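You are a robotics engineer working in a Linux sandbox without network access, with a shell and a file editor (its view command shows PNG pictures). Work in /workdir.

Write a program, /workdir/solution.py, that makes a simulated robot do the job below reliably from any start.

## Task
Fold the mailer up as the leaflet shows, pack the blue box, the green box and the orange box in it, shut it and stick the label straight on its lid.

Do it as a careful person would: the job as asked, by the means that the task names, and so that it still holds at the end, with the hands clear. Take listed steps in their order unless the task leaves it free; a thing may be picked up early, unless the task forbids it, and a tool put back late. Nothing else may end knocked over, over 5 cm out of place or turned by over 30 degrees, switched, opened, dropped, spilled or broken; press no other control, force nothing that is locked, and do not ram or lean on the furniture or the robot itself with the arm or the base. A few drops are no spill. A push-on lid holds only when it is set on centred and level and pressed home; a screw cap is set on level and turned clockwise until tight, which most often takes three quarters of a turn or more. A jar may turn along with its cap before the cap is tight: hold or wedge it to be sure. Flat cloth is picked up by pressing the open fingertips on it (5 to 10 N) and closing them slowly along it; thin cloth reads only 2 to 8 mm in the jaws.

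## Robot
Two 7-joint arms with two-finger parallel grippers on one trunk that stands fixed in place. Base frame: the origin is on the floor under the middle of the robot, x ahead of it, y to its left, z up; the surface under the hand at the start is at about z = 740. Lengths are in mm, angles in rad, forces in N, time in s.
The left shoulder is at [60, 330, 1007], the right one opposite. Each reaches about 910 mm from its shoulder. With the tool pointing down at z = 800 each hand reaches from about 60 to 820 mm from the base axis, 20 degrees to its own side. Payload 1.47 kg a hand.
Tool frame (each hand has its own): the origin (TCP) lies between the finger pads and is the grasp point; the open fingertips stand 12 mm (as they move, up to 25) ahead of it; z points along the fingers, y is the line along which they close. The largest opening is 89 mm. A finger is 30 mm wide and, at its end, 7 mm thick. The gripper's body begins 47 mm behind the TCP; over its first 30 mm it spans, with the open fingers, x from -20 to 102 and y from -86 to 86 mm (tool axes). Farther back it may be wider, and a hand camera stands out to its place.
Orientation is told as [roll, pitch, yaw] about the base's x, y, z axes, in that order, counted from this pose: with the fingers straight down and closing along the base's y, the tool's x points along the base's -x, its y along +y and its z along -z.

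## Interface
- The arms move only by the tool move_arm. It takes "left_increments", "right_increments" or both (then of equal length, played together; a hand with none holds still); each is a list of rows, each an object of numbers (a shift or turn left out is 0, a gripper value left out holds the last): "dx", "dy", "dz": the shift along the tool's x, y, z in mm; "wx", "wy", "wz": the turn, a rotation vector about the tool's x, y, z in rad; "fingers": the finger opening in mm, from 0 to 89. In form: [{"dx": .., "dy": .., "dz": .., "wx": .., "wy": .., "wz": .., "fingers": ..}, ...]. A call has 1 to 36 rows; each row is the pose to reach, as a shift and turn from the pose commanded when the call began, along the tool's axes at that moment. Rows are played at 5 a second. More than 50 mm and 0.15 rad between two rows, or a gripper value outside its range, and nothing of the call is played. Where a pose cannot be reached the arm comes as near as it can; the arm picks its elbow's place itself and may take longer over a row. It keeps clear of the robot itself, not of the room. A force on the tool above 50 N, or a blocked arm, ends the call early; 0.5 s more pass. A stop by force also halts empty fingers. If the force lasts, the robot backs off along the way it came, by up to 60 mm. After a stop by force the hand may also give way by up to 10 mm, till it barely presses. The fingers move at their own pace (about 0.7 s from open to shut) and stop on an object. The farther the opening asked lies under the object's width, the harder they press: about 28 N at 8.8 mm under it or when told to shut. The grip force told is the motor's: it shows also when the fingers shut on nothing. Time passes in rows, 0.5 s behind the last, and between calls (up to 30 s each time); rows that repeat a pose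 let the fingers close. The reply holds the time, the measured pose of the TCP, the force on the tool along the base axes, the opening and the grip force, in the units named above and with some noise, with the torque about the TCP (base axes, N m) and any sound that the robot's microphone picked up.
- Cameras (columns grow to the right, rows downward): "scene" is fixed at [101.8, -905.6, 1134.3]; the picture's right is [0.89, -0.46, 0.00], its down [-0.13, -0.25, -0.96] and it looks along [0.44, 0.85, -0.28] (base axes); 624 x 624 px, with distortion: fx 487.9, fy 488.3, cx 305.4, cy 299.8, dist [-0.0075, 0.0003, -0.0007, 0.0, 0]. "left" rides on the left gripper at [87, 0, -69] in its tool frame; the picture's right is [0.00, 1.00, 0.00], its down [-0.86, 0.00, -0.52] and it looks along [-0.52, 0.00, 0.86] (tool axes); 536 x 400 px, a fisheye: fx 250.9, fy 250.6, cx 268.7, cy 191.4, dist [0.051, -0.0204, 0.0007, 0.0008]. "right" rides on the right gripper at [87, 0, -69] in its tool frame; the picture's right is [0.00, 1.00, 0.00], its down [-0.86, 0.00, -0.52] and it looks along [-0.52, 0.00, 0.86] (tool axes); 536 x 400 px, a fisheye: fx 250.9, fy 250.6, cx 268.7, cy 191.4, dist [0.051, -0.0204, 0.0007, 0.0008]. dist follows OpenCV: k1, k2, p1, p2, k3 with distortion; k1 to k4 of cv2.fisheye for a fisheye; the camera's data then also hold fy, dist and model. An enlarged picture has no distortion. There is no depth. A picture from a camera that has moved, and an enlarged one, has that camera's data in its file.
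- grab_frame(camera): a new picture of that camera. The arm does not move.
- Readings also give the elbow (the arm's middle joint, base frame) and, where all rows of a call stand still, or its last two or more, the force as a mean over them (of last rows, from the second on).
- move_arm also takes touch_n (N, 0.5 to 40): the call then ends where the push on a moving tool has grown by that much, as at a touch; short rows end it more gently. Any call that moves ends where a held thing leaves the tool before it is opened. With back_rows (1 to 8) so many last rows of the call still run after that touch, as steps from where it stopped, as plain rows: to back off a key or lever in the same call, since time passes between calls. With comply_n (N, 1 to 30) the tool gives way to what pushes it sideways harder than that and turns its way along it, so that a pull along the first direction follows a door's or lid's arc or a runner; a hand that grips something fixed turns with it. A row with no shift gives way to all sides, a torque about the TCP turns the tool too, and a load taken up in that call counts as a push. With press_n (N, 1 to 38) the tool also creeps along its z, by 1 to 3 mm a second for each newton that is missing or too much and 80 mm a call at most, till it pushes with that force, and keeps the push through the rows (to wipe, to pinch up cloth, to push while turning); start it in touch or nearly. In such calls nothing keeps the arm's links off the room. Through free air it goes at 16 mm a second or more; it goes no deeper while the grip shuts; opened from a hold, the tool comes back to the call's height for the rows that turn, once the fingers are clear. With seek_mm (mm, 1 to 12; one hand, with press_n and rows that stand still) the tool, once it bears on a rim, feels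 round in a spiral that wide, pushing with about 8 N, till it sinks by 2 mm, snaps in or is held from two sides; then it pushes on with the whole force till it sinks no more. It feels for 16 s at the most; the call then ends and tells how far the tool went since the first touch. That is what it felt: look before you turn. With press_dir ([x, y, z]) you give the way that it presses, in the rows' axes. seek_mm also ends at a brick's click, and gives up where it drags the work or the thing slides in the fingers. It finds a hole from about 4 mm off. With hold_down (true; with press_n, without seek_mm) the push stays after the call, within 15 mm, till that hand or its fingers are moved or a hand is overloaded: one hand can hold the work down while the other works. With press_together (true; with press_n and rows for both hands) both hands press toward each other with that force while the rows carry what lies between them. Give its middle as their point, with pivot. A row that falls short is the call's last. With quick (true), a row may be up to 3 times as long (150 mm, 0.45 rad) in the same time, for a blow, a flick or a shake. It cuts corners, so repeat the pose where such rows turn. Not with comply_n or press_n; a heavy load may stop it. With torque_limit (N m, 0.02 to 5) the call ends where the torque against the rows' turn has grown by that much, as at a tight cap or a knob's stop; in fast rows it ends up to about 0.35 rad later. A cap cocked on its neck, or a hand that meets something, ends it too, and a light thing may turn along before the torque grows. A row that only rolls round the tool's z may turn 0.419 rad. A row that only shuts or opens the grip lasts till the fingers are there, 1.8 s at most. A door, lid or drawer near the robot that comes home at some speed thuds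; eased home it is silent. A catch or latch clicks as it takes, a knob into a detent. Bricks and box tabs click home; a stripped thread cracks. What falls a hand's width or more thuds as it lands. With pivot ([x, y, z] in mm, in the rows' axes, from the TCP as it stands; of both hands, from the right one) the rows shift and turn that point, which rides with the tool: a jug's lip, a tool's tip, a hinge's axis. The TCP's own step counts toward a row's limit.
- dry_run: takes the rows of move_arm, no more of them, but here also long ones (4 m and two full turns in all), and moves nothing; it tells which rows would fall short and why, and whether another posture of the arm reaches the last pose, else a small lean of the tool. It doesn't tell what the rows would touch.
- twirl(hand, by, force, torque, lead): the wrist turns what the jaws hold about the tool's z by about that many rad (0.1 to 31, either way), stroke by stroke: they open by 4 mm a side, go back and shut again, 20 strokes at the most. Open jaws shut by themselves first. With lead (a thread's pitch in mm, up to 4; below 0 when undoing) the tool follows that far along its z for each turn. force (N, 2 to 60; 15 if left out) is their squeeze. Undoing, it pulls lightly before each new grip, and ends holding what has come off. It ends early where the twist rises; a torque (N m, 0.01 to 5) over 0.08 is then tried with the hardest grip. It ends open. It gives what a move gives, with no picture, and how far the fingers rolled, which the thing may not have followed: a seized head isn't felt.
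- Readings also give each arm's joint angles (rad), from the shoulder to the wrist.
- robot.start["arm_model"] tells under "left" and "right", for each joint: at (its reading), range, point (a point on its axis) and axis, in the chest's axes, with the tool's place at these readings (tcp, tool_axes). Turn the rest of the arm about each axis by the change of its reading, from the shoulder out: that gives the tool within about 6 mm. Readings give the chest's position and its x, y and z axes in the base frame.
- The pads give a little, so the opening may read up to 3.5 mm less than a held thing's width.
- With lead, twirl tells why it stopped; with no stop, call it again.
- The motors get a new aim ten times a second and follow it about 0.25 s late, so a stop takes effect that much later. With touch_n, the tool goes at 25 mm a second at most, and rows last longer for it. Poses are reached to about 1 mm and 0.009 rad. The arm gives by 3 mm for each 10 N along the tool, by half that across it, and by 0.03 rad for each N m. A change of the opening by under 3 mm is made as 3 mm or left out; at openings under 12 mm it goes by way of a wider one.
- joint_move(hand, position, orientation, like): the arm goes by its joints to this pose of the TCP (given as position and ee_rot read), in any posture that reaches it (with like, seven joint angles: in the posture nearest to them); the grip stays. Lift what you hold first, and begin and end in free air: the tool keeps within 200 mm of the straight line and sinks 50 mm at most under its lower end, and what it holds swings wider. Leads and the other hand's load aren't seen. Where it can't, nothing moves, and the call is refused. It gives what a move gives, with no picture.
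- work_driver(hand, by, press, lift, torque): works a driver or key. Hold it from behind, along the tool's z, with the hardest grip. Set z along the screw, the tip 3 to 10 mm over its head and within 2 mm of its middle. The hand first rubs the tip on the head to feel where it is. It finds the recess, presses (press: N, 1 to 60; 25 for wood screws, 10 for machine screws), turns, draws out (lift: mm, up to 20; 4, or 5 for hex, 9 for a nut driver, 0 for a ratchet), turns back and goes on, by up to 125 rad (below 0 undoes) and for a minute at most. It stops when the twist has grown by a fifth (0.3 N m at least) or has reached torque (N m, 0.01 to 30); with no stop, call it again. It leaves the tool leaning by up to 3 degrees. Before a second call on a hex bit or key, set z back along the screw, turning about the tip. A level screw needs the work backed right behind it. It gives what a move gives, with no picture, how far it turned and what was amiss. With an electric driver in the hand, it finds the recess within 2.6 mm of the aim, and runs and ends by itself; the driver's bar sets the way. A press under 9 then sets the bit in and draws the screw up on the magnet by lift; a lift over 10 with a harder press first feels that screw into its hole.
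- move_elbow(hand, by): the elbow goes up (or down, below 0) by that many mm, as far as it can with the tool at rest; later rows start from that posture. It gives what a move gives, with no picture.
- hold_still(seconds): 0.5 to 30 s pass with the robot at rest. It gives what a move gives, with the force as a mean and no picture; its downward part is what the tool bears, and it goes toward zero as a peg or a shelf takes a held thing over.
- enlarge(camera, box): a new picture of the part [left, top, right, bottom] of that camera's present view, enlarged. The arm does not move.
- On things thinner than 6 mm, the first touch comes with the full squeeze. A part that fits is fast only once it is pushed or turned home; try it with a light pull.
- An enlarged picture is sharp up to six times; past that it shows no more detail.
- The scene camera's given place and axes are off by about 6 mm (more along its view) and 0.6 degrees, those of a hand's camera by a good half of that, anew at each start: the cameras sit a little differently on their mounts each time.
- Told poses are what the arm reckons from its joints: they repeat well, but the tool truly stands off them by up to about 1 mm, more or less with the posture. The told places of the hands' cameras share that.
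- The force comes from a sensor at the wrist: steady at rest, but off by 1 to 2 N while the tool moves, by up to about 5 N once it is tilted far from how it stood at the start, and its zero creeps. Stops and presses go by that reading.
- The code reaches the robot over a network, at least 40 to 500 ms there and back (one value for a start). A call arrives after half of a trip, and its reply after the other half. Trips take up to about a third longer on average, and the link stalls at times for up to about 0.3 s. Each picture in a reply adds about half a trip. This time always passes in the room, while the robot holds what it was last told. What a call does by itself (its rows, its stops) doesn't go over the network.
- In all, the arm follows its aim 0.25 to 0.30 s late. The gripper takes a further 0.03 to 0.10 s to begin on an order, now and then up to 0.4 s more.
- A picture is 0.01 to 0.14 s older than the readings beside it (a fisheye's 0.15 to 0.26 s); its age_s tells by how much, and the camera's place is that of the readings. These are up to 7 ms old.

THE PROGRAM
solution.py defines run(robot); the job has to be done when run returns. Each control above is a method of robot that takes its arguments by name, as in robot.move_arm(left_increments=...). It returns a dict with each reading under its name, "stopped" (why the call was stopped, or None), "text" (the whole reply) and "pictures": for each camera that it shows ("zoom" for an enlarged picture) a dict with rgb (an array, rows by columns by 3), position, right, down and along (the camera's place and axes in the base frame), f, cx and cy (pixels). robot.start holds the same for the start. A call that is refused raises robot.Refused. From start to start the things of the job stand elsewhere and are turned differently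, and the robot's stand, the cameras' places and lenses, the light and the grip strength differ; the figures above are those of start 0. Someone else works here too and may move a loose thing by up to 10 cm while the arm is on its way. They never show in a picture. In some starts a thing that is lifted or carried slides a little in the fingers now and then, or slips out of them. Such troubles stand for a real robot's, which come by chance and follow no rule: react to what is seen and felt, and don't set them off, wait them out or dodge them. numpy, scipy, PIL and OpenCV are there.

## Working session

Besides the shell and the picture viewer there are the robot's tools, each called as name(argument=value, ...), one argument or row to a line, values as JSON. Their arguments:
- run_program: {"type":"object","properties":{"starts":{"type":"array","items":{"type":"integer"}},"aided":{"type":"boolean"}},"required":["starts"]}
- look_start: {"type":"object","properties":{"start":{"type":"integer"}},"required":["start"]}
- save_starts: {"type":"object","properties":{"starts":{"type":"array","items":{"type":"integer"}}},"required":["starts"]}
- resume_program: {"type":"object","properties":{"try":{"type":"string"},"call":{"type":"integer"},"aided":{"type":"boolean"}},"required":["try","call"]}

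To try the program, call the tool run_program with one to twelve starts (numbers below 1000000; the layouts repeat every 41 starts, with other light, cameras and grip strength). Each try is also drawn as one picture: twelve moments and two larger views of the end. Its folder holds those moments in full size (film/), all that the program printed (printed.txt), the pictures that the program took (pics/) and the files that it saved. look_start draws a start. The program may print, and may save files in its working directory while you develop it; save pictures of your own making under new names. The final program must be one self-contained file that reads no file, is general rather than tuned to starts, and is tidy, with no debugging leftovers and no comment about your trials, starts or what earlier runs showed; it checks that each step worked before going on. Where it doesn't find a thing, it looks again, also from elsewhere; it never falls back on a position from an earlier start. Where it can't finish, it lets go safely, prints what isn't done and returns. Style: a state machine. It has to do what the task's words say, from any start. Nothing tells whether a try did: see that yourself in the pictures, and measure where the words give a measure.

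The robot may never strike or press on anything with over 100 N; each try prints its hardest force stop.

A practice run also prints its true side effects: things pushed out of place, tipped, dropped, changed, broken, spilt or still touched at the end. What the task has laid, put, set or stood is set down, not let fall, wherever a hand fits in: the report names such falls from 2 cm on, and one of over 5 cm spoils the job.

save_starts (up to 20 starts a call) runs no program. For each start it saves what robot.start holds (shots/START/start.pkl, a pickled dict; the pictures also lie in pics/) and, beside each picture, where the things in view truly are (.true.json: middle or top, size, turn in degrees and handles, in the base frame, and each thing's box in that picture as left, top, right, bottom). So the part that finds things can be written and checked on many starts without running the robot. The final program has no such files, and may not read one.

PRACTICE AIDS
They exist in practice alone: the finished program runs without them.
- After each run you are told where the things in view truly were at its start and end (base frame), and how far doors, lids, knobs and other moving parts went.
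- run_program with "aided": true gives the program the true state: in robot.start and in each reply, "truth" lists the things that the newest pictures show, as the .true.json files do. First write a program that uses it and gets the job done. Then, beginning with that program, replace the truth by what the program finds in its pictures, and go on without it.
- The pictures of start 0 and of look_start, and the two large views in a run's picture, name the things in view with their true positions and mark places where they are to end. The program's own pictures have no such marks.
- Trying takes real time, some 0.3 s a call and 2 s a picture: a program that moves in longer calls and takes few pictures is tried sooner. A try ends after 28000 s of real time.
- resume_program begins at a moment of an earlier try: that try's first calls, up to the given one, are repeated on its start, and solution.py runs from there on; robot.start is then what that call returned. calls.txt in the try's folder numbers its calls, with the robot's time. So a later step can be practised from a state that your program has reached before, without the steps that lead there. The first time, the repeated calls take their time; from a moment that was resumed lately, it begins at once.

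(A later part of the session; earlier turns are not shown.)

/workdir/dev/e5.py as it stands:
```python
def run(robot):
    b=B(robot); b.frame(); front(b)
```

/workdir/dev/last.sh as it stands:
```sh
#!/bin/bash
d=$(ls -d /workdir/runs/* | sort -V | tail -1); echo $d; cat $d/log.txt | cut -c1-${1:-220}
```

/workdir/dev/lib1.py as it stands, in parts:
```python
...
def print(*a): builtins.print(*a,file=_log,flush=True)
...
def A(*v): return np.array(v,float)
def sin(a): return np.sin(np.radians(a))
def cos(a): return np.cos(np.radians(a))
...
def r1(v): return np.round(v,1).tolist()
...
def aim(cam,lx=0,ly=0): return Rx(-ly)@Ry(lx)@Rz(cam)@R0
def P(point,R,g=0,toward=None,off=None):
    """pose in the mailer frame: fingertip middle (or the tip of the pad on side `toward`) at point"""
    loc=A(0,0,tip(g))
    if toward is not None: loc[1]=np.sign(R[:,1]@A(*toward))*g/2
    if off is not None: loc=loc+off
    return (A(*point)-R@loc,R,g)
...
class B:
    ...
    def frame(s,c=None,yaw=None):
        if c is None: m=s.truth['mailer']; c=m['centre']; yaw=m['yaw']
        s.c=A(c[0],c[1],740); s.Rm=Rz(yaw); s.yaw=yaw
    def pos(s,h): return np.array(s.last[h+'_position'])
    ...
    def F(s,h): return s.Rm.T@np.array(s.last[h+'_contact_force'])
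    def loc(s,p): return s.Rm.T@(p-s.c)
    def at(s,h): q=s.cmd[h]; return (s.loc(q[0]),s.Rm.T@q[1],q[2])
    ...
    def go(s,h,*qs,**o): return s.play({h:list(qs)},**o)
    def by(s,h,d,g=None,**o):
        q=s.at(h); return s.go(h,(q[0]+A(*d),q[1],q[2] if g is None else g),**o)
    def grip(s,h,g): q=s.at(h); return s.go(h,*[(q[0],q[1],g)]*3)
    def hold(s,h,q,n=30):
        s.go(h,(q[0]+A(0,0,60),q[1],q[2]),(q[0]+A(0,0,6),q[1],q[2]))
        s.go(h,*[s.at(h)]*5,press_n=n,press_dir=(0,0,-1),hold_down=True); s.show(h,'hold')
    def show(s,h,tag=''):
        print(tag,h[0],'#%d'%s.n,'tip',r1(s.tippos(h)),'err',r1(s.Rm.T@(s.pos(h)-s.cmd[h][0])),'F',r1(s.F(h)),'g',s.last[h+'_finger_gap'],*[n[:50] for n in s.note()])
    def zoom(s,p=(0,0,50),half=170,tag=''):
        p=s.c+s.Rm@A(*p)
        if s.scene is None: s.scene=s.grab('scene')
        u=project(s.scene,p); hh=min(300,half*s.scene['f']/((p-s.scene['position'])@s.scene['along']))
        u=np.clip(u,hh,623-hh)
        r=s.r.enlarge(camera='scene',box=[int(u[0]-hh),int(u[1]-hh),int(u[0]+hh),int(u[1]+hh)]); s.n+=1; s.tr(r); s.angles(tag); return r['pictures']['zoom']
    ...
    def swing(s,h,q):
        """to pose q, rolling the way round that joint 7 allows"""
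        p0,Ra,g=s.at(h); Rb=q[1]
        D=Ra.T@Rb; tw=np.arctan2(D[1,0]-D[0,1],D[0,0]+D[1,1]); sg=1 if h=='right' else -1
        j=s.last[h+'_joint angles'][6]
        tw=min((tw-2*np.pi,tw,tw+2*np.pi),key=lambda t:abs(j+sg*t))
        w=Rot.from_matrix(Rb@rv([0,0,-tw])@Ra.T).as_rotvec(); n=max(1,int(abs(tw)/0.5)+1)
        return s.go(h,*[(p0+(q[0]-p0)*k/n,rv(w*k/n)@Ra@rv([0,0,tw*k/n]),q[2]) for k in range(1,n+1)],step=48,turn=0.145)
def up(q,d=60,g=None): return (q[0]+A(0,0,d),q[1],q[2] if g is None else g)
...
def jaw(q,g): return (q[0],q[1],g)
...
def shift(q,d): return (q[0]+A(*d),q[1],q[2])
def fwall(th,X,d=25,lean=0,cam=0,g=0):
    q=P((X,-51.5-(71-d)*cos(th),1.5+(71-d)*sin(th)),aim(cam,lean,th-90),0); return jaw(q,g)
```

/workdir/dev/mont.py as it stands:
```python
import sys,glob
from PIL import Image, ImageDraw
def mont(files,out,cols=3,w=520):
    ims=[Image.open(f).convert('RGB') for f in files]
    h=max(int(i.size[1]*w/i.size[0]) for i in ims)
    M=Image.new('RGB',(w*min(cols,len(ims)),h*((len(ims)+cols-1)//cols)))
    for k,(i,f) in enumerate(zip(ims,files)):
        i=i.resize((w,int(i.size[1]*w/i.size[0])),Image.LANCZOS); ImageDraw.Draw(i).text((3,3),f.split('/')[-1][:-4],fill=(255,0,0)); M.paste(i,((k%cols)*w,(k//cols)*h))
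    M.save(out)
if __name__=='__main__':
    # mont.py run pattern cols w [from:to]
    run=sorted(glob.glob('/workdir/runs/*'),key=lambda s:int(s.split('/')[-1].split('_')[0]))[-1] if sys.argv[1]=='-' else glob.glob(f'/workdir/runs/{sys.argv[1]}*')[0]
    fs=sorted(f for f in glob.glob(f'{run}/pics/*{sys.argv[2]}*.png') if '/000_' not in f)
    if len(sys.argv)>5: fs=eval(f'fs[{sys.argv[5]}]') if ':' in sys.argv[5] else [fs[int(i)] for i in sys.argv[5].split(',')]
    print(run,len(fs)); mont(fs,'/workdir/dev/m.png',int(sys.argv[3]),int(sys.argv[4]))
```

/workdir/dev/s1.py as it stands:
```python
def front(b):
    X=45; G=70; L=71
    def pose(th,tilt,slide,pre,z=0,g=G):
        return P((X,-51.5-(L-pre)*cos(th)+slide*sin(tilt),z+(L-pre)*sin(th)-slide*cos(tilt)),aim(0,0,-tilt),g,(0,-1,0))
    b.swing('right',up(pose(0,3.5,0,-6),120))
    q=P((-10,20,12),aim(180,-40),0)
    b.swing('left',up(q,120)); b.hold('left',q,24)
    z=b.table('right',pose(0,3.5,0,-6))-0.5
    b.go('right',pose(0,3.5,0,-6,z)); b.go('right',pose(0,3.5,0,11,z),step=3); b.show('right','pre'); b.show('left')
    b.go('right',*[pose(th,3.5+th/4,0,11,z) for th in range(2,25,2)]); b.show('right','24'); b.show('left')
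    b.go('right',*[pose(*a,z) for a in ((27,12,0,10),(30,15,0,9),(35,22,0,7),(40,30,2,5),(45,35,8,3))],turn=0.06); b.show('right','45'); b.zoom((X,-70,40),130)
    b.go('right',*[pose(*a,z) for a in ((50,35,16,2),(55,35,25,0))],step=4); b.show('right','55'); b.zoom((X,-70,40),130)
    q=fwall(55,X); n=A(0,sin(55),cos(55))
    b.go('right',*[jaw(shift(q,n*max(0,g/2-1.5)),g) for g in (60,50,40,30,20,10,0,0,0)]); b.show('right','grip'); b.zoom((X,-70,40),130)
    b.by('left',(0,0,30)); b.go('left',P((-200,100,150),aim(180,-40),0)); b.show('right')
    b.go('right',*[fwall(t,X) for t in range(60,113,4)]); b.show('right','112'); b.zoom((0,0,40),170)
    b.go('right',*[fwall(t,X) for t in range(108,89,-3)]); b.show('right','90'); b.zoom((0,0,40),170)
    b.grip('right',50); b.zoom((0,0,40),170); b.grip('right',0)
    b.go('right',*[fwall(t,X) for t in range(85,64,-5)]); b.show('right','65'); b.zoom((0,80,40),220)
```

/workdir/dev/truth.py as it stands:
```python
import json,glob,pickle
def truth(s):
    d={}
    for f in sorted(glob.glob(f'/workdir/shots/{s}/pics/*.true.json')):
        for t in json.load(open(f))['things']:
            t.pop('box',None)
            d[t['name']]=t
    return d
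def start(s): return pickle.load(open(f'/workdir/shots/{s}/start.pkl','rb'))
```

resume_program(
  try="015_start12",
  call=8,
  aided=true,
)

```text
start 12: the program ran to its end; ended at 28 s after 12 calls; force stops 0; side effects: sp mailer is still touched; sp mailer front is still touched; picture: runs/016_start12/film.png
truly, at the start (base frame, mm): mailer middle [434.0, 20.0, 741.0], turned -87.0 degrees; blue box middle [360.0, 339.0, 748.0], turned -10.0 degrees; mailer inside top [438.0, 20.0, 743.0], turned -87.0 degrees; green box middle [389.0, 405.0, 748.0], turned 3.0 degrees; orange box middle [527.0, 235.0, 748.0], turned -66.0 degrees; label middle [474.0, -331.0, 800.0], turned -63.0 degrees; mailer left inner wall middle [422.0, 225.0, 741.0], turned to -0.0 degrees (shut 90.0, open 0.0); mailer left wall top middle [424.0, 187.0, 741.0], turned to -0.0 degrees (shut 90.0, open 0.0); mailer left outer wall middle [427.0, 149.0, 741.0], turned to -0.0 degrees (shut 90.0, open 0.0); mailer left back ear middle [513.0, 137.0, 741.0], turned to 0.0 degrees (shut 90.0, open 0.0); mailer left front ear middle [342.0, 128.0, 741.0], turned to -0.0 degrees (shut 90.0, open 0.0); mailer left lid wing middle [599.0, 137.0, 741.0], turned to 0.0 degrees (shut 90.0, open 0.0); mailer right front ear middle [354.0, -98.0, 741.0], turned to -0.0 degrees (shut 90.0, open 0.0); mailer right outer wall middle [441.0, -109.0, 741.0], turned to -0.0 degrees (shut 90.0, open 0.0); mailer back wall middle [521.0, 25.0, 741.0], turned to -0.0 degrees (shut 90.0, open 0.0); mailer front wall middle [347.0, 15.0, 741.0], turned to 0.0 degrees (shut 90.0, open 0.0)
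truly, at the end (base frame, mm): mailer middle [437.0, 19.0, 741.0], turned -86.0 degrees; blue box middle [360.0, 339.0, 748.0], turned -10.0 degrees; mailer inside top [441.0, 20.0, 743.0], turned -86.0 degrees; green box middle [389.0, 405.0, 748.0], turned 3.0 degrees; orange box middle [527.0, 235.0, 748.0], turned -66.0 degrees; label middle [474.0, -331.0, 800.0], turned -63.0 degrees; mailer front wall middle [351.0, 13.0, 746.0], turned to 7.4 degrees (shut 90.0, open 0.0); mailer right front ear middle [360.0, -99.0, 746.0], turned to 0.0 degrees (shut 90.0, open 0.0); mailer back wall middle [524.0, 25.0, 741.0], turned to 0.0 degrees (shut 90.0, open 0.0); mailer left outer wall middle [428.0, 148.0, 742.0], turned to 0.2 degrees (shut 90.0, open 0.0); mailer left back ear middle [514.0, 138.0, 742.0], turned to 0.0 degrees (shut 90.0, open 0.0); mailer right outer wall middle [446.0, -109.0, 741.0], turned to 0.0 degrees (shut 90.0, open 0.0); mailer left front ear middle [344.0, 126.0, 746.0], turned to 0.0 degrees (shut 90.0, open 0.0); mailer left wall top middle [425.0, 187.0, 742.0], turned to -0.0 degrees (shut 90.0, open 0.0); mailer right wall top middle [449.0, -148.0, 742.0], turned to -0.0 degrees (shut 90.0, open 0.0); mailer right back ear middle [530.0, -87.0, 742.0], turned to 0.0 degrees (shut 90.0, open 0.0)
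truly, parts that move: mailer left inner wall turns from 90 (shut) to 0 (open) degrees: -0 at the start, -0 to -0 on the way, -0 at the end; mailer left wall top turns from 90 (shut) to 0 (open) degrees: -0 at the start, -0 to -0 on the way, -0 at the end; mailer left outer wall turns from 90 (shut) to 0 (open) degrees: -0 at the start, -0 to 0.2 on the way, 0.2 at the end; mailer left back ear turns from 90 (shut) to 0 (open) degrees: 0 at the start, 0 to 0 on the way, 0 at the end; mailer left front ear turns from 90 (shut) to 0 (open) degrees: -0 at the start, -0 to -0 on the way, 0 at the end; mailer left lid wing turns from 90 (shut) to 0 (open) degrees: 0 at the start, 0 to 0 on the way, 0 at the end; mailer right front ear turns from 90 (shut) to 0 (open) degrees: -0 at the start, -0 to -0 on the way, 0 at the end; mailer right outer wall turns from 90 (shut) to 0 (open) degrees: -0 at the start, -0 to -0 on the way, 0 at the end
```

```bash
cd /workdir; dev/last.sh
```

```text
/workdir/runs/016_start12
0 r #9 tip [45.4, -83.9, 1.6] err [0.3, -7.0, -1.0] F [1.7, -11.7, 4.6] g 73.0
 l #9 tip [-9.8, 21.4, 12.2] err [0.0, 0.2, 0.0] F [-5.5, -6.6, 25.0] g 0.0
[0.05, 0.21, -0.03] [0.1, 0.39, 0.05]
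0.5 r #10 tip [45.7, -83.6, 1.6] err [0.5, -6.7, -1.6] F [1.5, -11.8, 4.4] g 73.0
 l #10 tip [-9.7, 21.5, 12.2] err [0.1, 0.3, 0.0] F [-5.5, -6.1, 24.7] g 0.0
[0.02, 0.22, -0.04] [0.14, 0.41, 0.05]
1 r #11 tip [46.5, -82.5, 2.0] err [1.4, -5.7, -1.6] F [2.8, -9.3, 2.5] g 72.3
 l #11 tip [-9.9, 22.5, 12.2] err [-0.1, 1.2, 0.0] F [-5.2, -4.7, 23.3] g 0.0
[0.03, 0.16, -0.01] [-0.02, 0.23, 0.15]
1.5 r #12 tip [46.5, -82.4, 2.1] err [1.4, -5.6, -2.1] F [2.3, -9.6, 2.3] g 72.3
 l #12 tip [-9.9, 22.5, 12.2] err [-0.1, 1.2, 0.0] F [-5.5, -4.7, 24.5] g 0.0
[0.05, 0.19, -0.06] [-0.07, 0.23, 0.16]
2 r #13 tip [46.5, -82.4, 2.0] err [1.4, -5.6, -2.7] F [2.3, -9.6, 1.9] g 72.0
 l #13 tip [-9.9, 22.6, 12.2] err [-0.1, 1.3, 0.0] F [-5.5, -4.7, 24.1] g 0.0
[0.02, 0.18, -0.04] [-0.02, 0.2, 0.15]
3 r #14 tip [46.6, -82.3, 2.7] err [1.5, -5.5, -3.2] F [1.5, -9.0, -0.3] g 72.0
 l #14 tip [-9.9, 22.7, 12.2] err [-0.1, 1.4, 0.0] F [-5.2, -4.5, 24.1] g 0.0
[0.04, 0.18, -0.05] [-0.01, 0.14, 0.12]
4 r #15 tip [46.7, -82.0, 3.9] err [1.6, -5.3, -3.2] F [1.8, -9.0, -0.4] g 72.0
 l #15 tip [-9.9, 22.9, 12.2] err [-0.1, 1.5, 0.0] F [-5.2, -4.6, 24.1] g 0.0
[0.02, 0.15, -0.01] [0.01, 0.12, 0.1]
6 r #16 tip [46.6, -82.2, 5.9] err [1.5, -5.7, -3.4] F [1.7, -8.7, -0.4] g 71.7
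 l #16 tip [-9.8, 22.9, 12.2] err [-0.0, 1.6, 0.0] F [-4.9, -4.3, 23.6] g 0.0
[0.05, 0.14, 0.0] [-0.09, 0.12, 0.12]
8 r #17 tip [46.8, -81.8, 8.5] err [1.6, -5.5, -3.3] F [2.0, -8.6, -0.7] g 72.0
 l #17 tip [-9.8, 23.0, 12.2] err [-0.0, 1.7, 0.0] F [-5.1, -4.0, 23.3] g 0.0
[-0.01, 0.16, -0.04] [0.01, 0.14, 0.12]
12 r #18 tip [47.0, -81.0, 13.2] err [1.8, -5.4, -3.4] F [1.9, -8.8, -0.6] g 72.0
 l #18 tip [-9.8, 23.0, 12.2] err [-0.0, 1.7, 0.0] F [-4.9, -4.0, 23.5] g 0.0
[0.0, 0.15, -0.03] [-0.08, 0.13, 0.14]
   @  #20 fw=7 ([437.0, 19.0, 741.0], -86.0, 0)
```

```bash
cd /workdir; python3 - <<'E'
s=open('dev/s1.py').read()
s=s.replace("X=45;","X=32;")
s=s.replace("q=P((-10,20,12),aim(180,-40),0)\n    b.swing('left',up(q,120)); b.hold('left',q,24)","""q=P((15,15,12),aim(180,-35,15),0)
    b.swing('left',up(q,120)); b.go('left',up(q,5)); q=b.at('left')
    b.go('left',*[q]*3,*[shift(q,(2*k/3,-3*k,0)) for k in (1,2,3,3)],press_n=26,press_dir=(0,0,-1),hold_down=True); b.show('left','hold')""")
s=s.replace("0,11,z","0,10,z")
open('dev/s1.py','w').write(s)
E
cat dev/lib1.py dev/s1.py dev/e5.py > solution.py
```

```text
(no output)
```

run_program(
  starts=[12],
  aided=true,
)

```text
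start 12: the program ran to its end; ended at 45 s after 26 calls; force stops 1, the hardest at 50 N; side effects: none; picture: runs/017_start12/film.png
truly, at the start (base frame, mm): mailer middle [434.0, 20.0, 741.0], turned -87.0 degrees; blue box middle [360.0, 339.0, 748.0], turned -10.0 degrees; mailer inside top [438.0, 20.0, 743.0], turned -87.0 degrees; green box middle [389.0, 405.0, 748.0], turned 3.0 degrees; orange box middle [527.0, 235.0, 748.0], turned -66.0 degrees; label middle [474.0, -331.0, 800.0], turned -63.0 degrees; mailer left inner wall middle [422.0, 225.0, 741.0], turned to -0.0 degrees (shut 90.0, open 0.0); mailer left wall top middle [424.0, 187.0, 741.0], turned to -0.0 degrees (shut 90.0, open 0.0); mailer left outer wall middle [427.0, 149.0, 741.0], turned to -0.0 degrees (shut 90.0, open 0.0); mailer left back ear middle [513.0, 137.0, 741.0], turned to 0.0 degrees (shut 90.0, open 0.0); mailer left front ear middle [342.0, 128.0, 741.0], turned to -0.0 degrees (shut 90.0, open 0.0); mailer left lid wing middle [599.0, 137.0, 741.0], turned to 0.0 degrees (shut 90.0, open 0.0); mailer right front ear middle [354.0, -98.0, 741.0], turned to -0.0 degrees (shut 90.0, open 0.0); mailer right outer wall middle [441.0, -109.0, 741.0], turned to -0.0 degrees (shut 90.0, open 0.0); mailer back wall middle [521.0, 25.0, 741.0], turned to -0.0 degrees (shut 90.0, open 0.0); mailer front wall middle [347.0, 15.0, 741.0], turned to 0.0 degrees (shut 90.0, open 0.0)
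truly, at the end (base frame, mm): mailer middle [437.0, 20.0, 741.0], turned -86.0 degrees; blue box middle [360.0, 339.0, 748.0], turned -10.0 degrees; mailer inside top [441.0, 20.0, 743.0], turned -86.0 degrees; green box middle [389.0, 405.0, 748.0], turned 3.0 degrees; orange box middle [527.0, 235.0, 748.0], turned -66.0 degrees; label middle [474.0, -331.0, 800.0], turned -63.0 degrees; mailer front wall middle [352.0, 14.0, 749.0], turned to 12.2 degrees (shut 90.0, open 0.0); mailer right front ear middle [360.0, -98.0, 749.0], turned to 0.0 degrees (shut 90.0, open 0.0); mailer right outer wall middle [445.0, -109.0, 742.0], turned to 0.6 degrees (shut 90.0, open 0.0); mailer left front ear middle [346.0, 127.0, 749.0], turned to 0.0 degrees (shut 90.0, open 0.0); mailer right wall top middle [448.0, -148.0, 742.0], turned to -0.1 degrees (shut 90.0, open 0.0); mailer back wall middle [524.0, 25.0, 742.0], turned to 0.1 degrees (shut 90.0, open 0.0); mailer left outer wall middle [429.0, 148.0, 742.0], turned to 0.4 degrees (shut 90.0, open 0.0); mailer left inner wall middle [425.0, 225.0, 742.0], turned to 0.0 degrees (shut 90.0, open 0.0); mailer left back ear middle [516.0, 138.0, 742.0], turned to 0.1 degrees (shut 90.0, open 0.0); mailer left wall top middle [427.0, 187.0, 742.0], turned to 0.0 degrees (shut 90.0, open 0.0)
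truly, parts that move: mailer left inner wall turns from 90 (shut) to 0 (open) degrees: -0 at the start, -0 to -0 on the way, 0 at the end; mailer left wall top turns from 90 (shut) to 0 (open) degrees: -0 at the start, -0 to -0 on the way, 0 at the end; mailer left outer wall turns from 90 (shut) to 0 (open) degrees: -0 at the start, -0 to 0.4 on the way, 0.4 at the end; mailer left back ear turns from 90 (shut) to 0 (open) degrees: 0 at the start, 0 to 0.1 on the way, 0.1 at the end; mailer left front ear turns from 90 (shut) to 0 (open) degrees: -0 at the start, -0 to -0 on the way, 0 at the end; mailer left lid wing turns from 90 (shut) to 0 (open) degrees: 0 at the start, 0 to 0 on the way, 0 at the end; mailer right front ear turns from 90 (shut) to 0 (open) degrees: -0 at the start, -0 to -0 on the way, 0 at the end; mailer right outer wall turns from 90 (shut) to 0 (open) degrees: -0 at the start, -0 to 0.6 on the way, 0.6 at the end
```

```bash
cd /workdir; dev/last.sh; python3 dev/mont.py - zoom 4 380
```

```text
/workdir/runs/017_start12
hold l #4 tip [15.3, 15.3, 11.0] err [0.0, 0.0, 0.0] F [-6.1, 2.7, 24.6] g 0.0
table right 0.12
pre r #8 tip [32.3, -85.3, 1.7] err [0.2, -7.4, -0.9] F [1.8, -10.8, 5.1] g 73.0
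 l #8 tip [15.4, 15.3, 11.0] err [0.1, -0.0, 0.0] F [-6.5, 2.1, 26.1] g 0.0
24 r #9 tip [32.7, -81.3, 27.9] err [0.5, -8.3, -3.1] F [-1.0, -13.2, 0.1] g 73.0
 l #9 tip [15.6, 15.4, 11.0] err [0.2, 0.1, 0.0] F [-6.3, 2.5, 26.0] g 0.0
45 r #10 tip [32.5, -77.1, 60.7] err [0.5, -9.6, -1.2] F [3.8, -18.2, 7.4] g 74.2
   @  #11 fw=34 ([434.0, 19.0, 741.0], -87.0, 0)
NOTE #12 right [-22.0, -1.5, 1.0] [-0.9, 3.4, 1.0] [0.789, 0.052, 0.098, 2.559, -1.257, 0.426, 0.389] ['stopped in row 6 (left hand): the force on the tool passed its limit at 50 N (the readings are from after the stop);
55 r #12 tip [32.4, -72.3, 57.8] err [0.0, 0.0, 0.0] F [0.8, 0.8, -0.7] g 70.1 stopped in row 6 (left hand): the force on the too
   @  #13 fw=12 ([437.0, 20.0, 741.0], -86.0, 0)
grip r #14 tip [31.9, -78.6, 40.2] err [0.0, 0.0, 0.0] F [0.2, -0.4, 0.0] g 0.0
   @  #15 fw=12 ([437.0, 20.0, 741.0], -86.0, 0)
 r #17 tip [32.0, -78.5, 40.2] err [0.1, 0.1, 0.0] F [0.1, 0.1, -0.3] g 0.0
112 r #18 tip [31.5, -33.8, 44.2] err [-0.2, 0.2, 0.0] F [-0.1, -0.4, -0.1] g 0.0
   @  #19 fw=12 ([437.0, 20.0, 741.0], -86.0, 0)
90 r #20 tip [31.7, -51.8, 47.7] err [-0.2, -0.2, 0.2] F [0.0, 0.0, -0.4] g 0.0
   @  #21 fw=12 ([437.0, 20.0, 741.0], -86.0, 0)
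   @  #23 fw=12 ([437.0, 20.0, 741.0], -86.0, 0)
65 r #25 tip [31.9, -70.3, 43.0] err [-0.1, 0.6, -0.1] F [0.2, -0.3, -0.2] g 0.0
   @  #26 fw=12 ([437.0, 20.0, 741.0], -86.0, 0)
/workdir/runs/017_start12 7
```

View /workdir/dev/m.png

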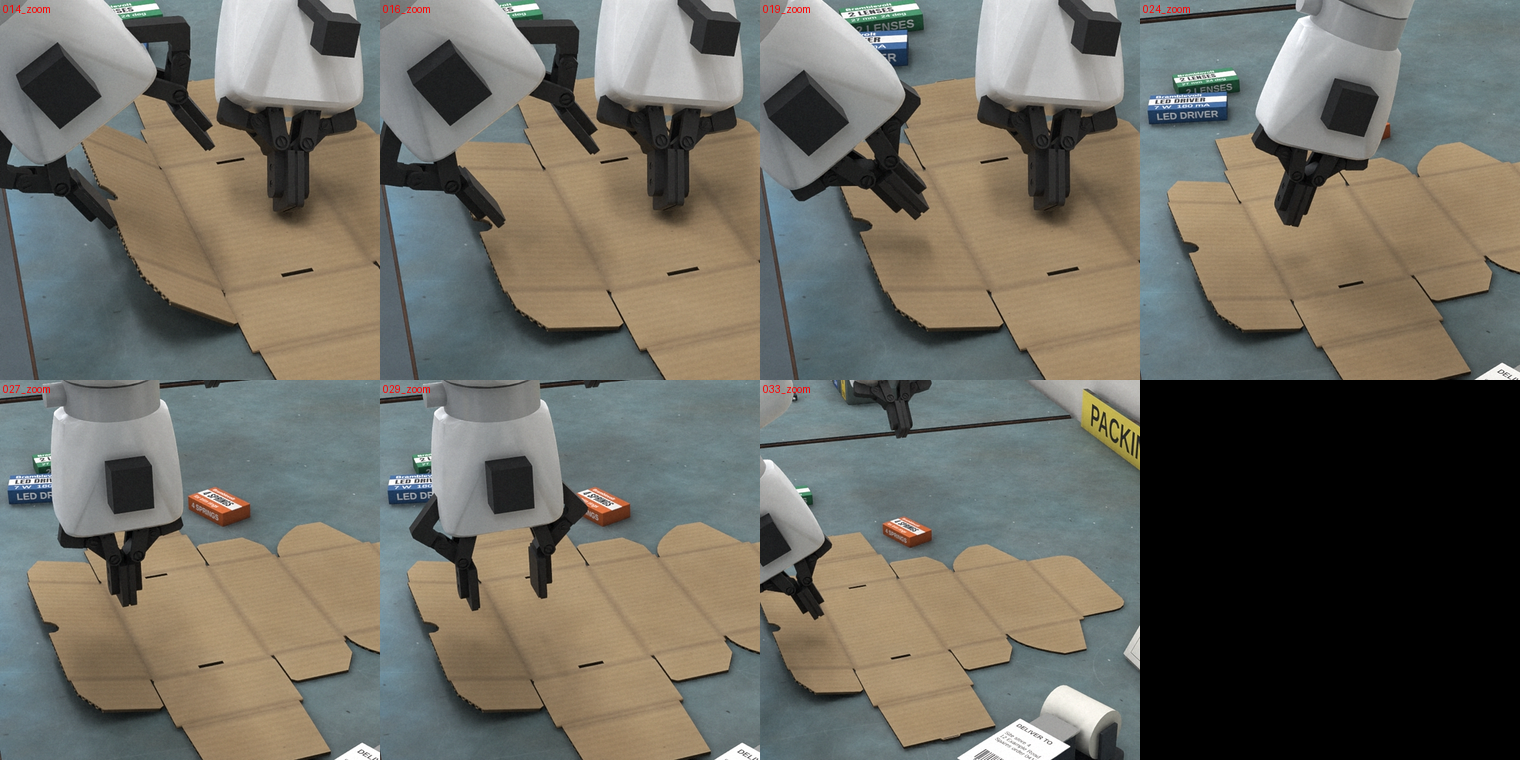

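```bash
cd /workdir; python3 - <<'E'
s=open('dev/s1.py').read()
a=s.index("    b.go('right',*[pose(*a,z) for a in ((27"); e=s.index("    b.by('left',(0,0,30))")
s=s[:a]+"""    b.go('right',*[pose(*a,z) for a in ((30,12,0,9),(40,16,0,8),(50,20,0,7))],step=4); b.show('right','50'); b.zoom((X,-70,40),130)
    b.go('right',*[pose(*a,z) for a in ((60,24,0,6),(68,26,0,6))],step=4); b.show('right','68'); b.zoom((X,-70,40),130)
    b.go('right',pose(68,26,20,6,z),step=4); b.show('right','slid'); b.zoom((X,-70,40),130)
    q=fwall(68,X); n=A(0,sin(68),cos(68))
    b.go('right',*[jaw(shift(q,n*max(0,g/2-1.5)),g) for g in (60,50,40,30,20,10,0,0,0)]); b.show('right','grip'); b.zoom((X,-70,40),130)
"""+s[e:]
s=s.replace("range(60,113,4)","range(72,113,4)")
open('dev/s1.py','w').write(s)
E
cat dev/lib1.py dev/s1.py dev/e5.py > solution.py
```

```text
(no output)
```

run_program(
  starts=[12],
  aided=true,
)

```text
start 12: the program ran to its end; ended at 46 s after 28 calls; force stops 0; side effects: sp mailer front is still touched; picture: runs/018_start12/film.png
truly, at the start (base frame, mm): mailer middle [434.0, 20.0, 741.0], turned -87.0 degrees; blue box middle [360.0, 339.0, 748.0], turned -10.0 degrees; mailer inside top [438.0, 20.0, 743.0], turned -87.0 degrees; green box middle [389.0, 405.0, 748.0], turned 3.0 degrees; orange box middle [527.0, 235.0, 748.0], turned -66.0 degrees; label middle [474.0, -331.0, 800.0], turned -63.0 degrees; mailer left inner wall middle [422.0, 225.0, 741.0], turned to -0.0 degrees (shut 90.0, open 0.0); mailer left wall top middle [424.0, 187.0, 741.0], turned to -0.0 degrees (shut 90.0, open 0.0); mailer left outer wall middle [427.0, 149.0, 741.0], turned to -0.0 degrees (shut 90.0, open 0.0); mailer left back ear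 middle [513.0, 137.0, 741.0], turned to 0.0 degrees (shut 90.0, open 0.0); mailer left front ear middle [342.0, 128.0, 741.0], turned to -0.0 degrees (shut 90.0, open 0.0); mailer left lid wing middle [599.0, 137.0, 741.0], turned to 0.0 degrees (shut 90.0, open 0.0); mailer right front ear middle [354.0, -98.0, 741.0], turned to -0.0 degrees (shut 90.0, open 0.0); mailer right outer wall middle [441.0, -109.0, 741.0], turned to -0.0 degrees (shut 90.0, open 0.0); mailer back wall middle [521.0, 25.0, 741.0], turned to -0.0 degrees (shut 90.0, open 0.0); mailer front wall middle [347.0, 15.0, 741.0], turned to 0.0 degrees (shut 90.0, open 0.0)
truly, at the end (base frame, mm): mailer middle [437.0, 18.0, 741.0], turned -87.0 degrees; blue box middle [360.0, 339.0, 748.0], turned -10.0 degrees; mailer inside top [441.0, 19.0, 743.0], turned -87.0 degrees; green box middle [389.0, 405.0, 748.0], turned 3.0 degrees; orange box middle [527.0, 235.0, 748.0], turned -66.0 degrees; label middle [474.0, -331.0, 800.0], turned -63.0 degrees; mailer front wall middle [371.0, 15.0, 773.0], turned to 64.0 degrees (shut 90.0, open 0.0); mailer right front ear middle [377.0, -98.0, 772.0], turned to 0.0 degrees (shut 90.0, open 0.0); mailer left front ear middle [365.0, 127.0, 772.0], turned to 0.0 degrees (shut 90.0, open 0.0); mailer right outer wall middle [444.0, -111.0, 742.0], turned to 0.4 degrees (shut 90.0, open 0.0); mailer right wall top middle [447.0, -149.0, 742.0], turned to 0.0 degrees (shut 90.0, open 0.0); mailer back wall middle [524.0, 23.0, 742.0], turned to -0.0 degrees (shut 90.0, open 0.0); mailer left outer wall middle [430.0, 147.0, 742.0], turned to 0.0 degrees (shut 90.0, open 0.0); mailer left inner wall middle [426.0, 224.0, 742.0], turned to 0.0 degrees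 (shut 90.0, open 0.0); mailer left back ear middle [517.0, 135.0, 742.0], turned to 0.1 degrees (shut 90.0, open 0.0); mailer left wall top middle [428.0, 186.0, 742.0], turned to 0.0 degrees (shut 90.0, open 0.0)
truly, parts that move: mailer left inner wall turns from 90 (shut) to 0 (open) degrees: -0 at the start, -0 to -0 on the way, 0 at the end; mailer left wall top turns from 90 (shut) to 0 (open) degrees: -0 at the start, -0 to -0 on the way, 0 at the end; mailer left outer wall turns from 90 (shut) to 0 (open) degrees: -0 at the start, -0 to 0.1 on the way, 0 at the end; mailer left back ear turns from 90 (shut) to 0 (open) degrees: 0 at the start, 0 to 0.1 on the way, 0.1 at the end; mailer left front ear turns from 90 (shut) to 0 (open) degrees: -0 at the start, -0 to -0 on the way, 0 at the end; mailer left lid wing turns from 90 (shut) to 0 (open) degrees: 0 at the start, 0 to 0 on the way, 0 at the end; mailer right front ear turns from 90 (shut) to 0 (open) degrees: -0 at the start, -0 to -0 on the way, 0 at the end; mailer right outer wall turns from 90 (shut) to 0 (open) degrees: -0 at the start, -0 to 0.4 on the way, 0.4 at the end
```

```bash
cd /workdir; dev/last.sh; python3 dev/mont.py - zoom 4 380
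```

```text
/workdir/runs/018_start12
hold l #4 tip [15.3, 15.3, 11.0] err [0.0, 0.0, 0.0] F [-6.1, 2.7, 24.6] g 0.0
table right 0.12
pre r #8 tip [32.3, -85.3, 1.7] err [0.2, -7.4, -0.9] F [1.8, -10.8, 5.1] g 73.0
 l #8 tip [15.4, 15.3, 11.0] err [0.1, -0.0, 0.0] F [-6.5, 2.1, 26.1] g 0.0
24 r #9 tip [32.7, -81.4, 27.7] err [0.5, -8.3, -3.3] F [-0.2, -12.9, 0.2] g 73.0
 l #9 tip [15.6, 15.4, 11.0] err [0.2, 0.1, 0.0] F [-6.1, 2.6, 26.1] g 0.0
50 r #10 tip [32.5, -66.9, 60.5] err [0.4, -6.5, -0.9] F [3.4, -12.7, 6.7] g 73.3
   @  #11 fw=43 ([434.0, 19.0, 741.0], -87.0, 0)
68 r #12 tip [32.3, -47.6, 77.3] err [0.4, -2.8, 1.8] F [0.9, -4.6, 3.3] g 71.7
   @  #13 fw=66 ([434.0, 19.0, 741.0], -87.0, 0)
slid r #14 tip [31.9, -38.6, 55.9] err [-0.1, -2.7, -1.6] F [0.0, -4.8, 0.2] g 71.0
   @  #15 fw=65 ([434.0, 19.0, 741.0], -87.0, 0)
grip r #16 tip [32.4, -68.5, 43.1] err [0.4, 0.0, -0.9] F [0.9, 1.1, 0.0] g 2.9
   @  #17 fw=67 ([434.0, 19.0, 741.0], -87.0, 0)
OFF #18 left [-8.2, -2.1, -14.4] [0.3, 0.9, -0.4] [0.675, 0.398, -0.213, 2.178, 1.136, 0.822, -1.868]
 r #19 tip [32.1, -69.1, 44.6] err [0.1, -0.6, 0.6] F [1.0, -1.0, 1.3] g 2.9
112 r #20 tip [32.9, -35.1, 44.3] err [0.9, -0.8, 0.4] F [-0.4, -0.7, 1.2] g 2.9
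   @  #21 fw=111 ([433.0, 19.0, 742.0], -87.0, 0)
90 r #22 tip [32.0, -51.5, 47.0] err [0.0, 0.0, 0.0] F [-0.2, -0.3, 0.8] g 2.9
   @  #23 fw=89 ([434.0, 19.0, 742.0], -87.0, 0)
   @  #25 fw=62 ([442.0, 19.0, 742.0], -86.0, 0)
65 r #27 tip [31.3, -69.4, 45.9] err [-0.6, 1.4, 2.9] F [1.1, 0.4, 3.1] g 3.2
   @  #28 fw=64 ([437.0, 18.0, 741.0], -87.0, 0)
/workdir/runs/018_start12 8
```

View /workdir/dev/m.png

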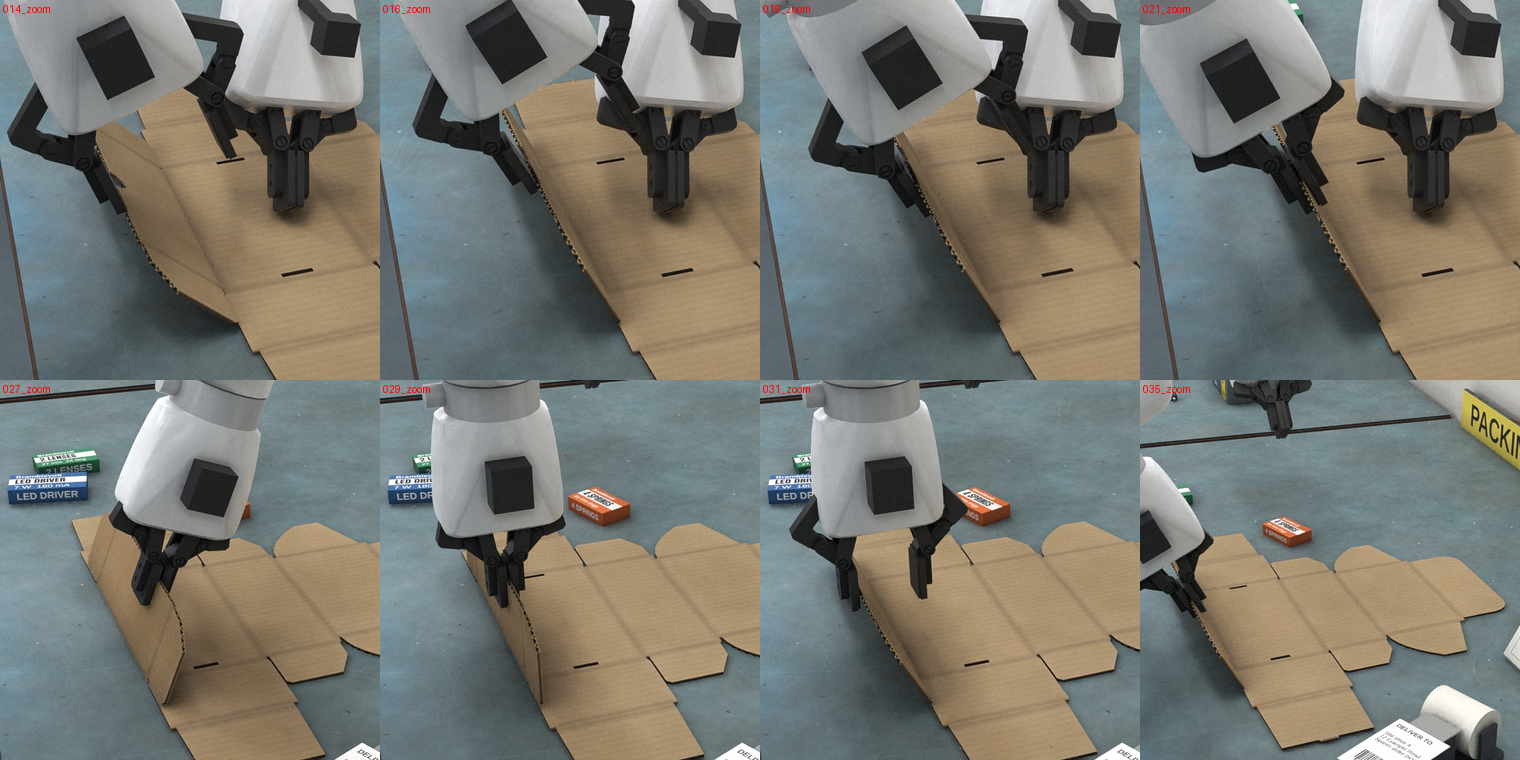

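```bash
cd /workdir; cat > dev/e6.py <<'E'
def run(robot):
    b=B(robot,22); b.frame((434,20),-87); X=32
    q=fwall(90,X); b.cmd['right']=(b.c+b.Rm@q[0],b.Rm@q[1],0)
    def mom(t):
        T=b.Rm.T@A(*b.last['right_torque']); F=b.F('right'); r=(b.loc(b.pos('right'))-A(X,-51.5,1.5))/1000
        print(t,'t=%.0f'%b.last['time_s'],'M %.3f'%(T+np.cross(r,F))[0],'F',r1(F))
    cur=[90]
    def to(t):
        b.go('right',*[fwall(a,X) for a in np.linspace(cur[0],t,int(abs(t-cur[0])/5)+2)[1:]],*[fwall(t,X)]*3); cur[0]=t; mom(t)
    for t in (80,70,60,70,90,100,112): to(t)
    for k in range(2): b.last=robot.hold_still(seconds=5); mom(112)
    for t in (90,70,112,125,135,145): to(t)
    b.zoom((0,0,40),170)
    for k in range(2): b.last=robot.hold_still(seconds=5); mom(145)
    for t in (125,110,100,90,80,70,90,145,90): to(t)
    b.grip('right',50); b.zoom((0,0,40),170)
    robot.hold_still(seconds=20); b.zoom((0,0,40),170)
E
cat dev/lib1.py dev/e6.py > solution.py
```

```text
(no output)
```

resume_program(
  try="018_start12",
  call=22,
  aided=true,
)

```text
start 12: the program ran to its end; ended at 136 s after 32 calls; force stops 0; side effects: none; picture: runs/019_start12/film.png
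truly, at the start (base frame, mm): mailer middle [434.0, 20.0, 741.0], turned -87.0 degrees; blue box middle [360.0, 339.0, 748.0], turned -10.0 degrees; mailer inside top [438.0, 20.0, 743.0], turned -87.0 degrees; green box middle [389.0, 405.0, 748.0], turned 3.0 degrees; orange box middle [527.0, 235.0, 748.0], turned -66.0 degrees; label middle [474.0, -331.0, 800.0], turned -63.0 degrees; mailer left inner wall middle [422.0, 225.0, 741.0], turned to -0.0 degrees (shut 90.0, open 0.0); mailer left wall top middle [424.0, 187.0, 741.0], turned to -0.0 degrees (shut 90.0, open 0.0); mailer left outer wall middle [427.0, 149.0, 741.0], turned to -0.0 degrees (shut 90.0, open 0.0); mailer left back ear middle [513.0, 137.0, 741.0], turned to 0.0 degrees (shut 90.0, open 0.0); mailer left front ear middle [342.0, 128.0, 741.0], turned to -0.0 degrees (shut 90.0, open 0.0); mailer left lid wing middle [599.0, 137.0, 741.0], turned to 0.0 degrees (shut 90.0, open 0.0); mailer right front ear middle [354.0, -98.0, 741.0], turned to -0.0 degrees (shut 90.0, open 0.0); mailer right outer wall middle [441.0, -109.0, 741.0], turned to -0.0 degrees (shut 90.0, open 0.0); mailer back wall middle [521.0, 25.0, 741.0], turned to -0.0 degrees (shut 90.0, open 0.0); mailer front wall middle [347.0, 15.0, 741.0], turned to 0.0 degrees (shut 90.0, open 0.0)
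truly, at the end (base frame, mm): mailer middle [433.0, 19.0, 742.0], turned -87.0 degrees; blue box middle [360.0, 339.0, 748.0], turned -10.0 degrees; mailer inside top [437.0, 19.0, 743.0], turned -87.0 degrees; green box middle [389.0, 405.0, 748.0], turned 3.0 degrees; orange box middle [527.0, 235.0, 748.0], turned -66.0 degrees; label middle [474.0, -331.0, 800.0], turned -63.0 degrees; mailer front wall middle [379.0, 15.0, 777.0], turned to 85.4 degrees (shut 90.0, open 0.0); mailer right front ear middle [385.0, -97.0, 775.0], turned to -1.2 degrees (shut 90.0, open 0.0); mailer right outer wall middle [441.0, -110.0, 742.0], turned to 0.1 degrees (shut 90.0, open 0.0); mailer left front ear middle [372.0, 128.0, 775.0], turned to -1.2 degrees (shut 90.0, open 0.0); mailer back wall middle [520.0, 24.0, 741.0], turned to -0.0 degrees (shut 90.0, open 0.0); mailer right wall top middle [443.0, -149.0, 742.0], turned to -0.0 degrees (shut 90.0, open 0.0); mailer right back ear middle [525.0, -89.0, 742.0], turned to 0.2 degrees (shut 90.0, open 0.0); mailer left outer wall middle [426.0, 147.0, 742.0], turned to 0.1 degrees (shut 90.0, open 0.0); mailer left inner wall middle [421.0, 224.0, 742.0], turned to -0.0 degrees (shut 90.0, open 0.0); mailer right inner wall middle [445.0, -187.0, 742.0], turned to -0.0 degrees (shut 90.0, open 0.0)
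truly, parts that move: mailer left inner wall turns from 90 (shut) to 0 (open) degrees: -0 at the start, -0 to -0 on the way, -0 at the end; mailer left wall top turns from 90 (shut) to 0 (open) degrees: -0 at the start, -0 to -0 on the way, -0 at the end; mailer left outer wall turns from 90 (shut) to 0 (open) degrees: -0 at the start, -0 to 0.3 on the way, 0.1 at the end; mailer left back ear turns from 90 (shut) to 0 (open) degrees: 0 at the start, 0 to 0.3 on the way, 0.3 at the end; mailer left front ear turns from 90 (shut) to 0 (open) degrees: -0 at the start, -14.2 to -0 on the way, -1.2 at the end; mailer left lid wing turns from 90 (shut) to 0 (open) degrees: 0 at the start, 0 to 0 on the way, 0 at the end; mailer right front ear turns from 90 (shut) to 0 (open) degrees: -0 at the start, -14.2 to -0 on the way, -1.2 at the end; mailer right outer wall turns from 90 (shut) to 0 (open) degrees: -0 at the start, -0 to 0.2 on the way, 0.1 at the end
```

```bash
cd /workdir; dev/last.sh
```

```text
/workdir/runs/019_start12
80 t=42 M 0.105 F [0.7, -0.4, 0.9]
70 t=44 M 0.082 F [0.7, -0.4, 0.1]
60 t=46 M 0.049 F [0.3, -0.1, 0.0]
70 t=47 M 0.093 F [0.4, -0.2, -0.2]
90 t=50 M 0.149 F [-0.2, -0.6, 0.9]
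100 t=52 M 0.132 F [0.9, -0.5, 0.7]
112 t=54 M 0.130 F [0.1, -0.0, 1.3]
112 t=59 M 0.161 F [0.9, 0.1, 1.1]
112 t=65 M 0.117 F [0.0, 0.5, 0.8]
90 t=67 M 0.101 F [0.4, -0.7, 0.3]
70 t=70 M 0.098 F [0.8, -0.4, -0.2]
112 t=73 M 0.133 F [-0.4, 0.4, 2.4]
125 t=75 M 0.174 F [-0.6, -0.7, 1.3]
135 t=77 M 0.206 F [1.7, 0.6, 2.5]
145 t=79 M 0.644 F [0.4, -2.2, 6.2]
   @  #37 fw=143 lfe=-13 rfe=-13 ([434.0, 20.0, 742.0], -87.0, 1)
145 t=85 M 0.459 F [-0.5, -0.7, 4.1]
145 t=91 M 0.413 F [-0.6, -0.5, 3.8]
125 t=93 M 0.070 F [-0.0, -0.2, 0.4]
110 t=95 M 0.087 F [0.7, -0.4, 0.1]
100 t=97 M 0.015 F [0.4, -0.0, 0.4]
90 t=99 M 0.061 F [0.5, 0.1, 0.3]
80 t=101 M 0.101 F [0.1, -0.1, -0.2]
70 t=103 M 0.019 F [0.7, -0.0, -0.1]
90 t=106 M 0.056 F [0.4, -0.0, 0.1]
145 t=109 M 0.688 F [-1.5, -1.3, 6.3]
90 t=113 M 0.041 F [0.1, -0.0, -0.3]
   @  #48 fw=85 lfe=-1 rfe=-1 ([433.0, 19.0, 742.0], -87.0, 0)
   @  #49 fw=85 lfe=-1 rfe=-1 ([433.0, 19.0, 742.0], -87.0, 0)
```

```bash
cd /workdir
cat dev/geo0.py | head -40; ls runs/00[345]*/pics | head -60
```

```text
from truth import *
import numpy as np, collections
acc=collections.defaultdict(lambda:collections.defaultdict(list))
for s in range(40):
    d=truth(s); m=d['mailer']; a=np.radians(m['yaw']); R=np.array([[np.cos(a),-np.sin(a),0],[np.sin(a),np.cos(a),0],[0,0,1]]); c=np.array(m['centre']); c[2]=740
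    for n,t in d.items():
        if n.startswith('mailer '):
            for k in ('centre','pivot','top'):
                if k in t: acc[n][k].append(R.T@(np.array(t[k])-c))
            if 'handles' in t: acc[n]['h'].append(R.T@(np.array(t['handles'][0])-c))
            if 'axis' in t: acc[n]['ax'].append(R.T@np.array(t['axis'])); acc[n]['so'].append(t['shut_open']); acc[n]['now'].append([t['now']])
for n in sorted(acc): print(n,{k:np.round(np.mean(v,0),1).tolist() for k,v in acc[n].items()},len(acc[n]['centre']))
runs/003_start0/pics:
000_left.json
000_left.png
000_right.json
000_right.png
000_scene.json
000_scene.png
001_zoom.json
001_zoom.png
002_zoom.json
002_zoom.png
003_zoom.json
003_zoom.png
004_zoom.json
004_zoom.png
005_zoom.json
005_zoom.png
006_zoom.json
006_zoom.png
007_zoom.json
007_zoom.png
009_right.json
009_right.png
010_zoom.json
010_zoom.png

runs/004_start2/pics:
000_left.json
000_left.png
000_right.json
000_right.png
000_scene.json
000_scene.png
005_zoom.json
005_zoom.png
007_zoom.json
007_zoom.png
010_zoom.json
010_zoom.png
011_zoom.json
011_zoom.png
015_zoom.json
015_zoom.png
017_zoom.json
017_zoom.png
020_zoom.json
020_zoom.png
021_zoom.json
021_zoom.png

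runs/005_start12/pics:
000_left.json
000_left.png
000_right.json
000_right.png
000_scene.json
000_scene.png
013_zoom.json
013_zoom.png
017_zoom.json
```

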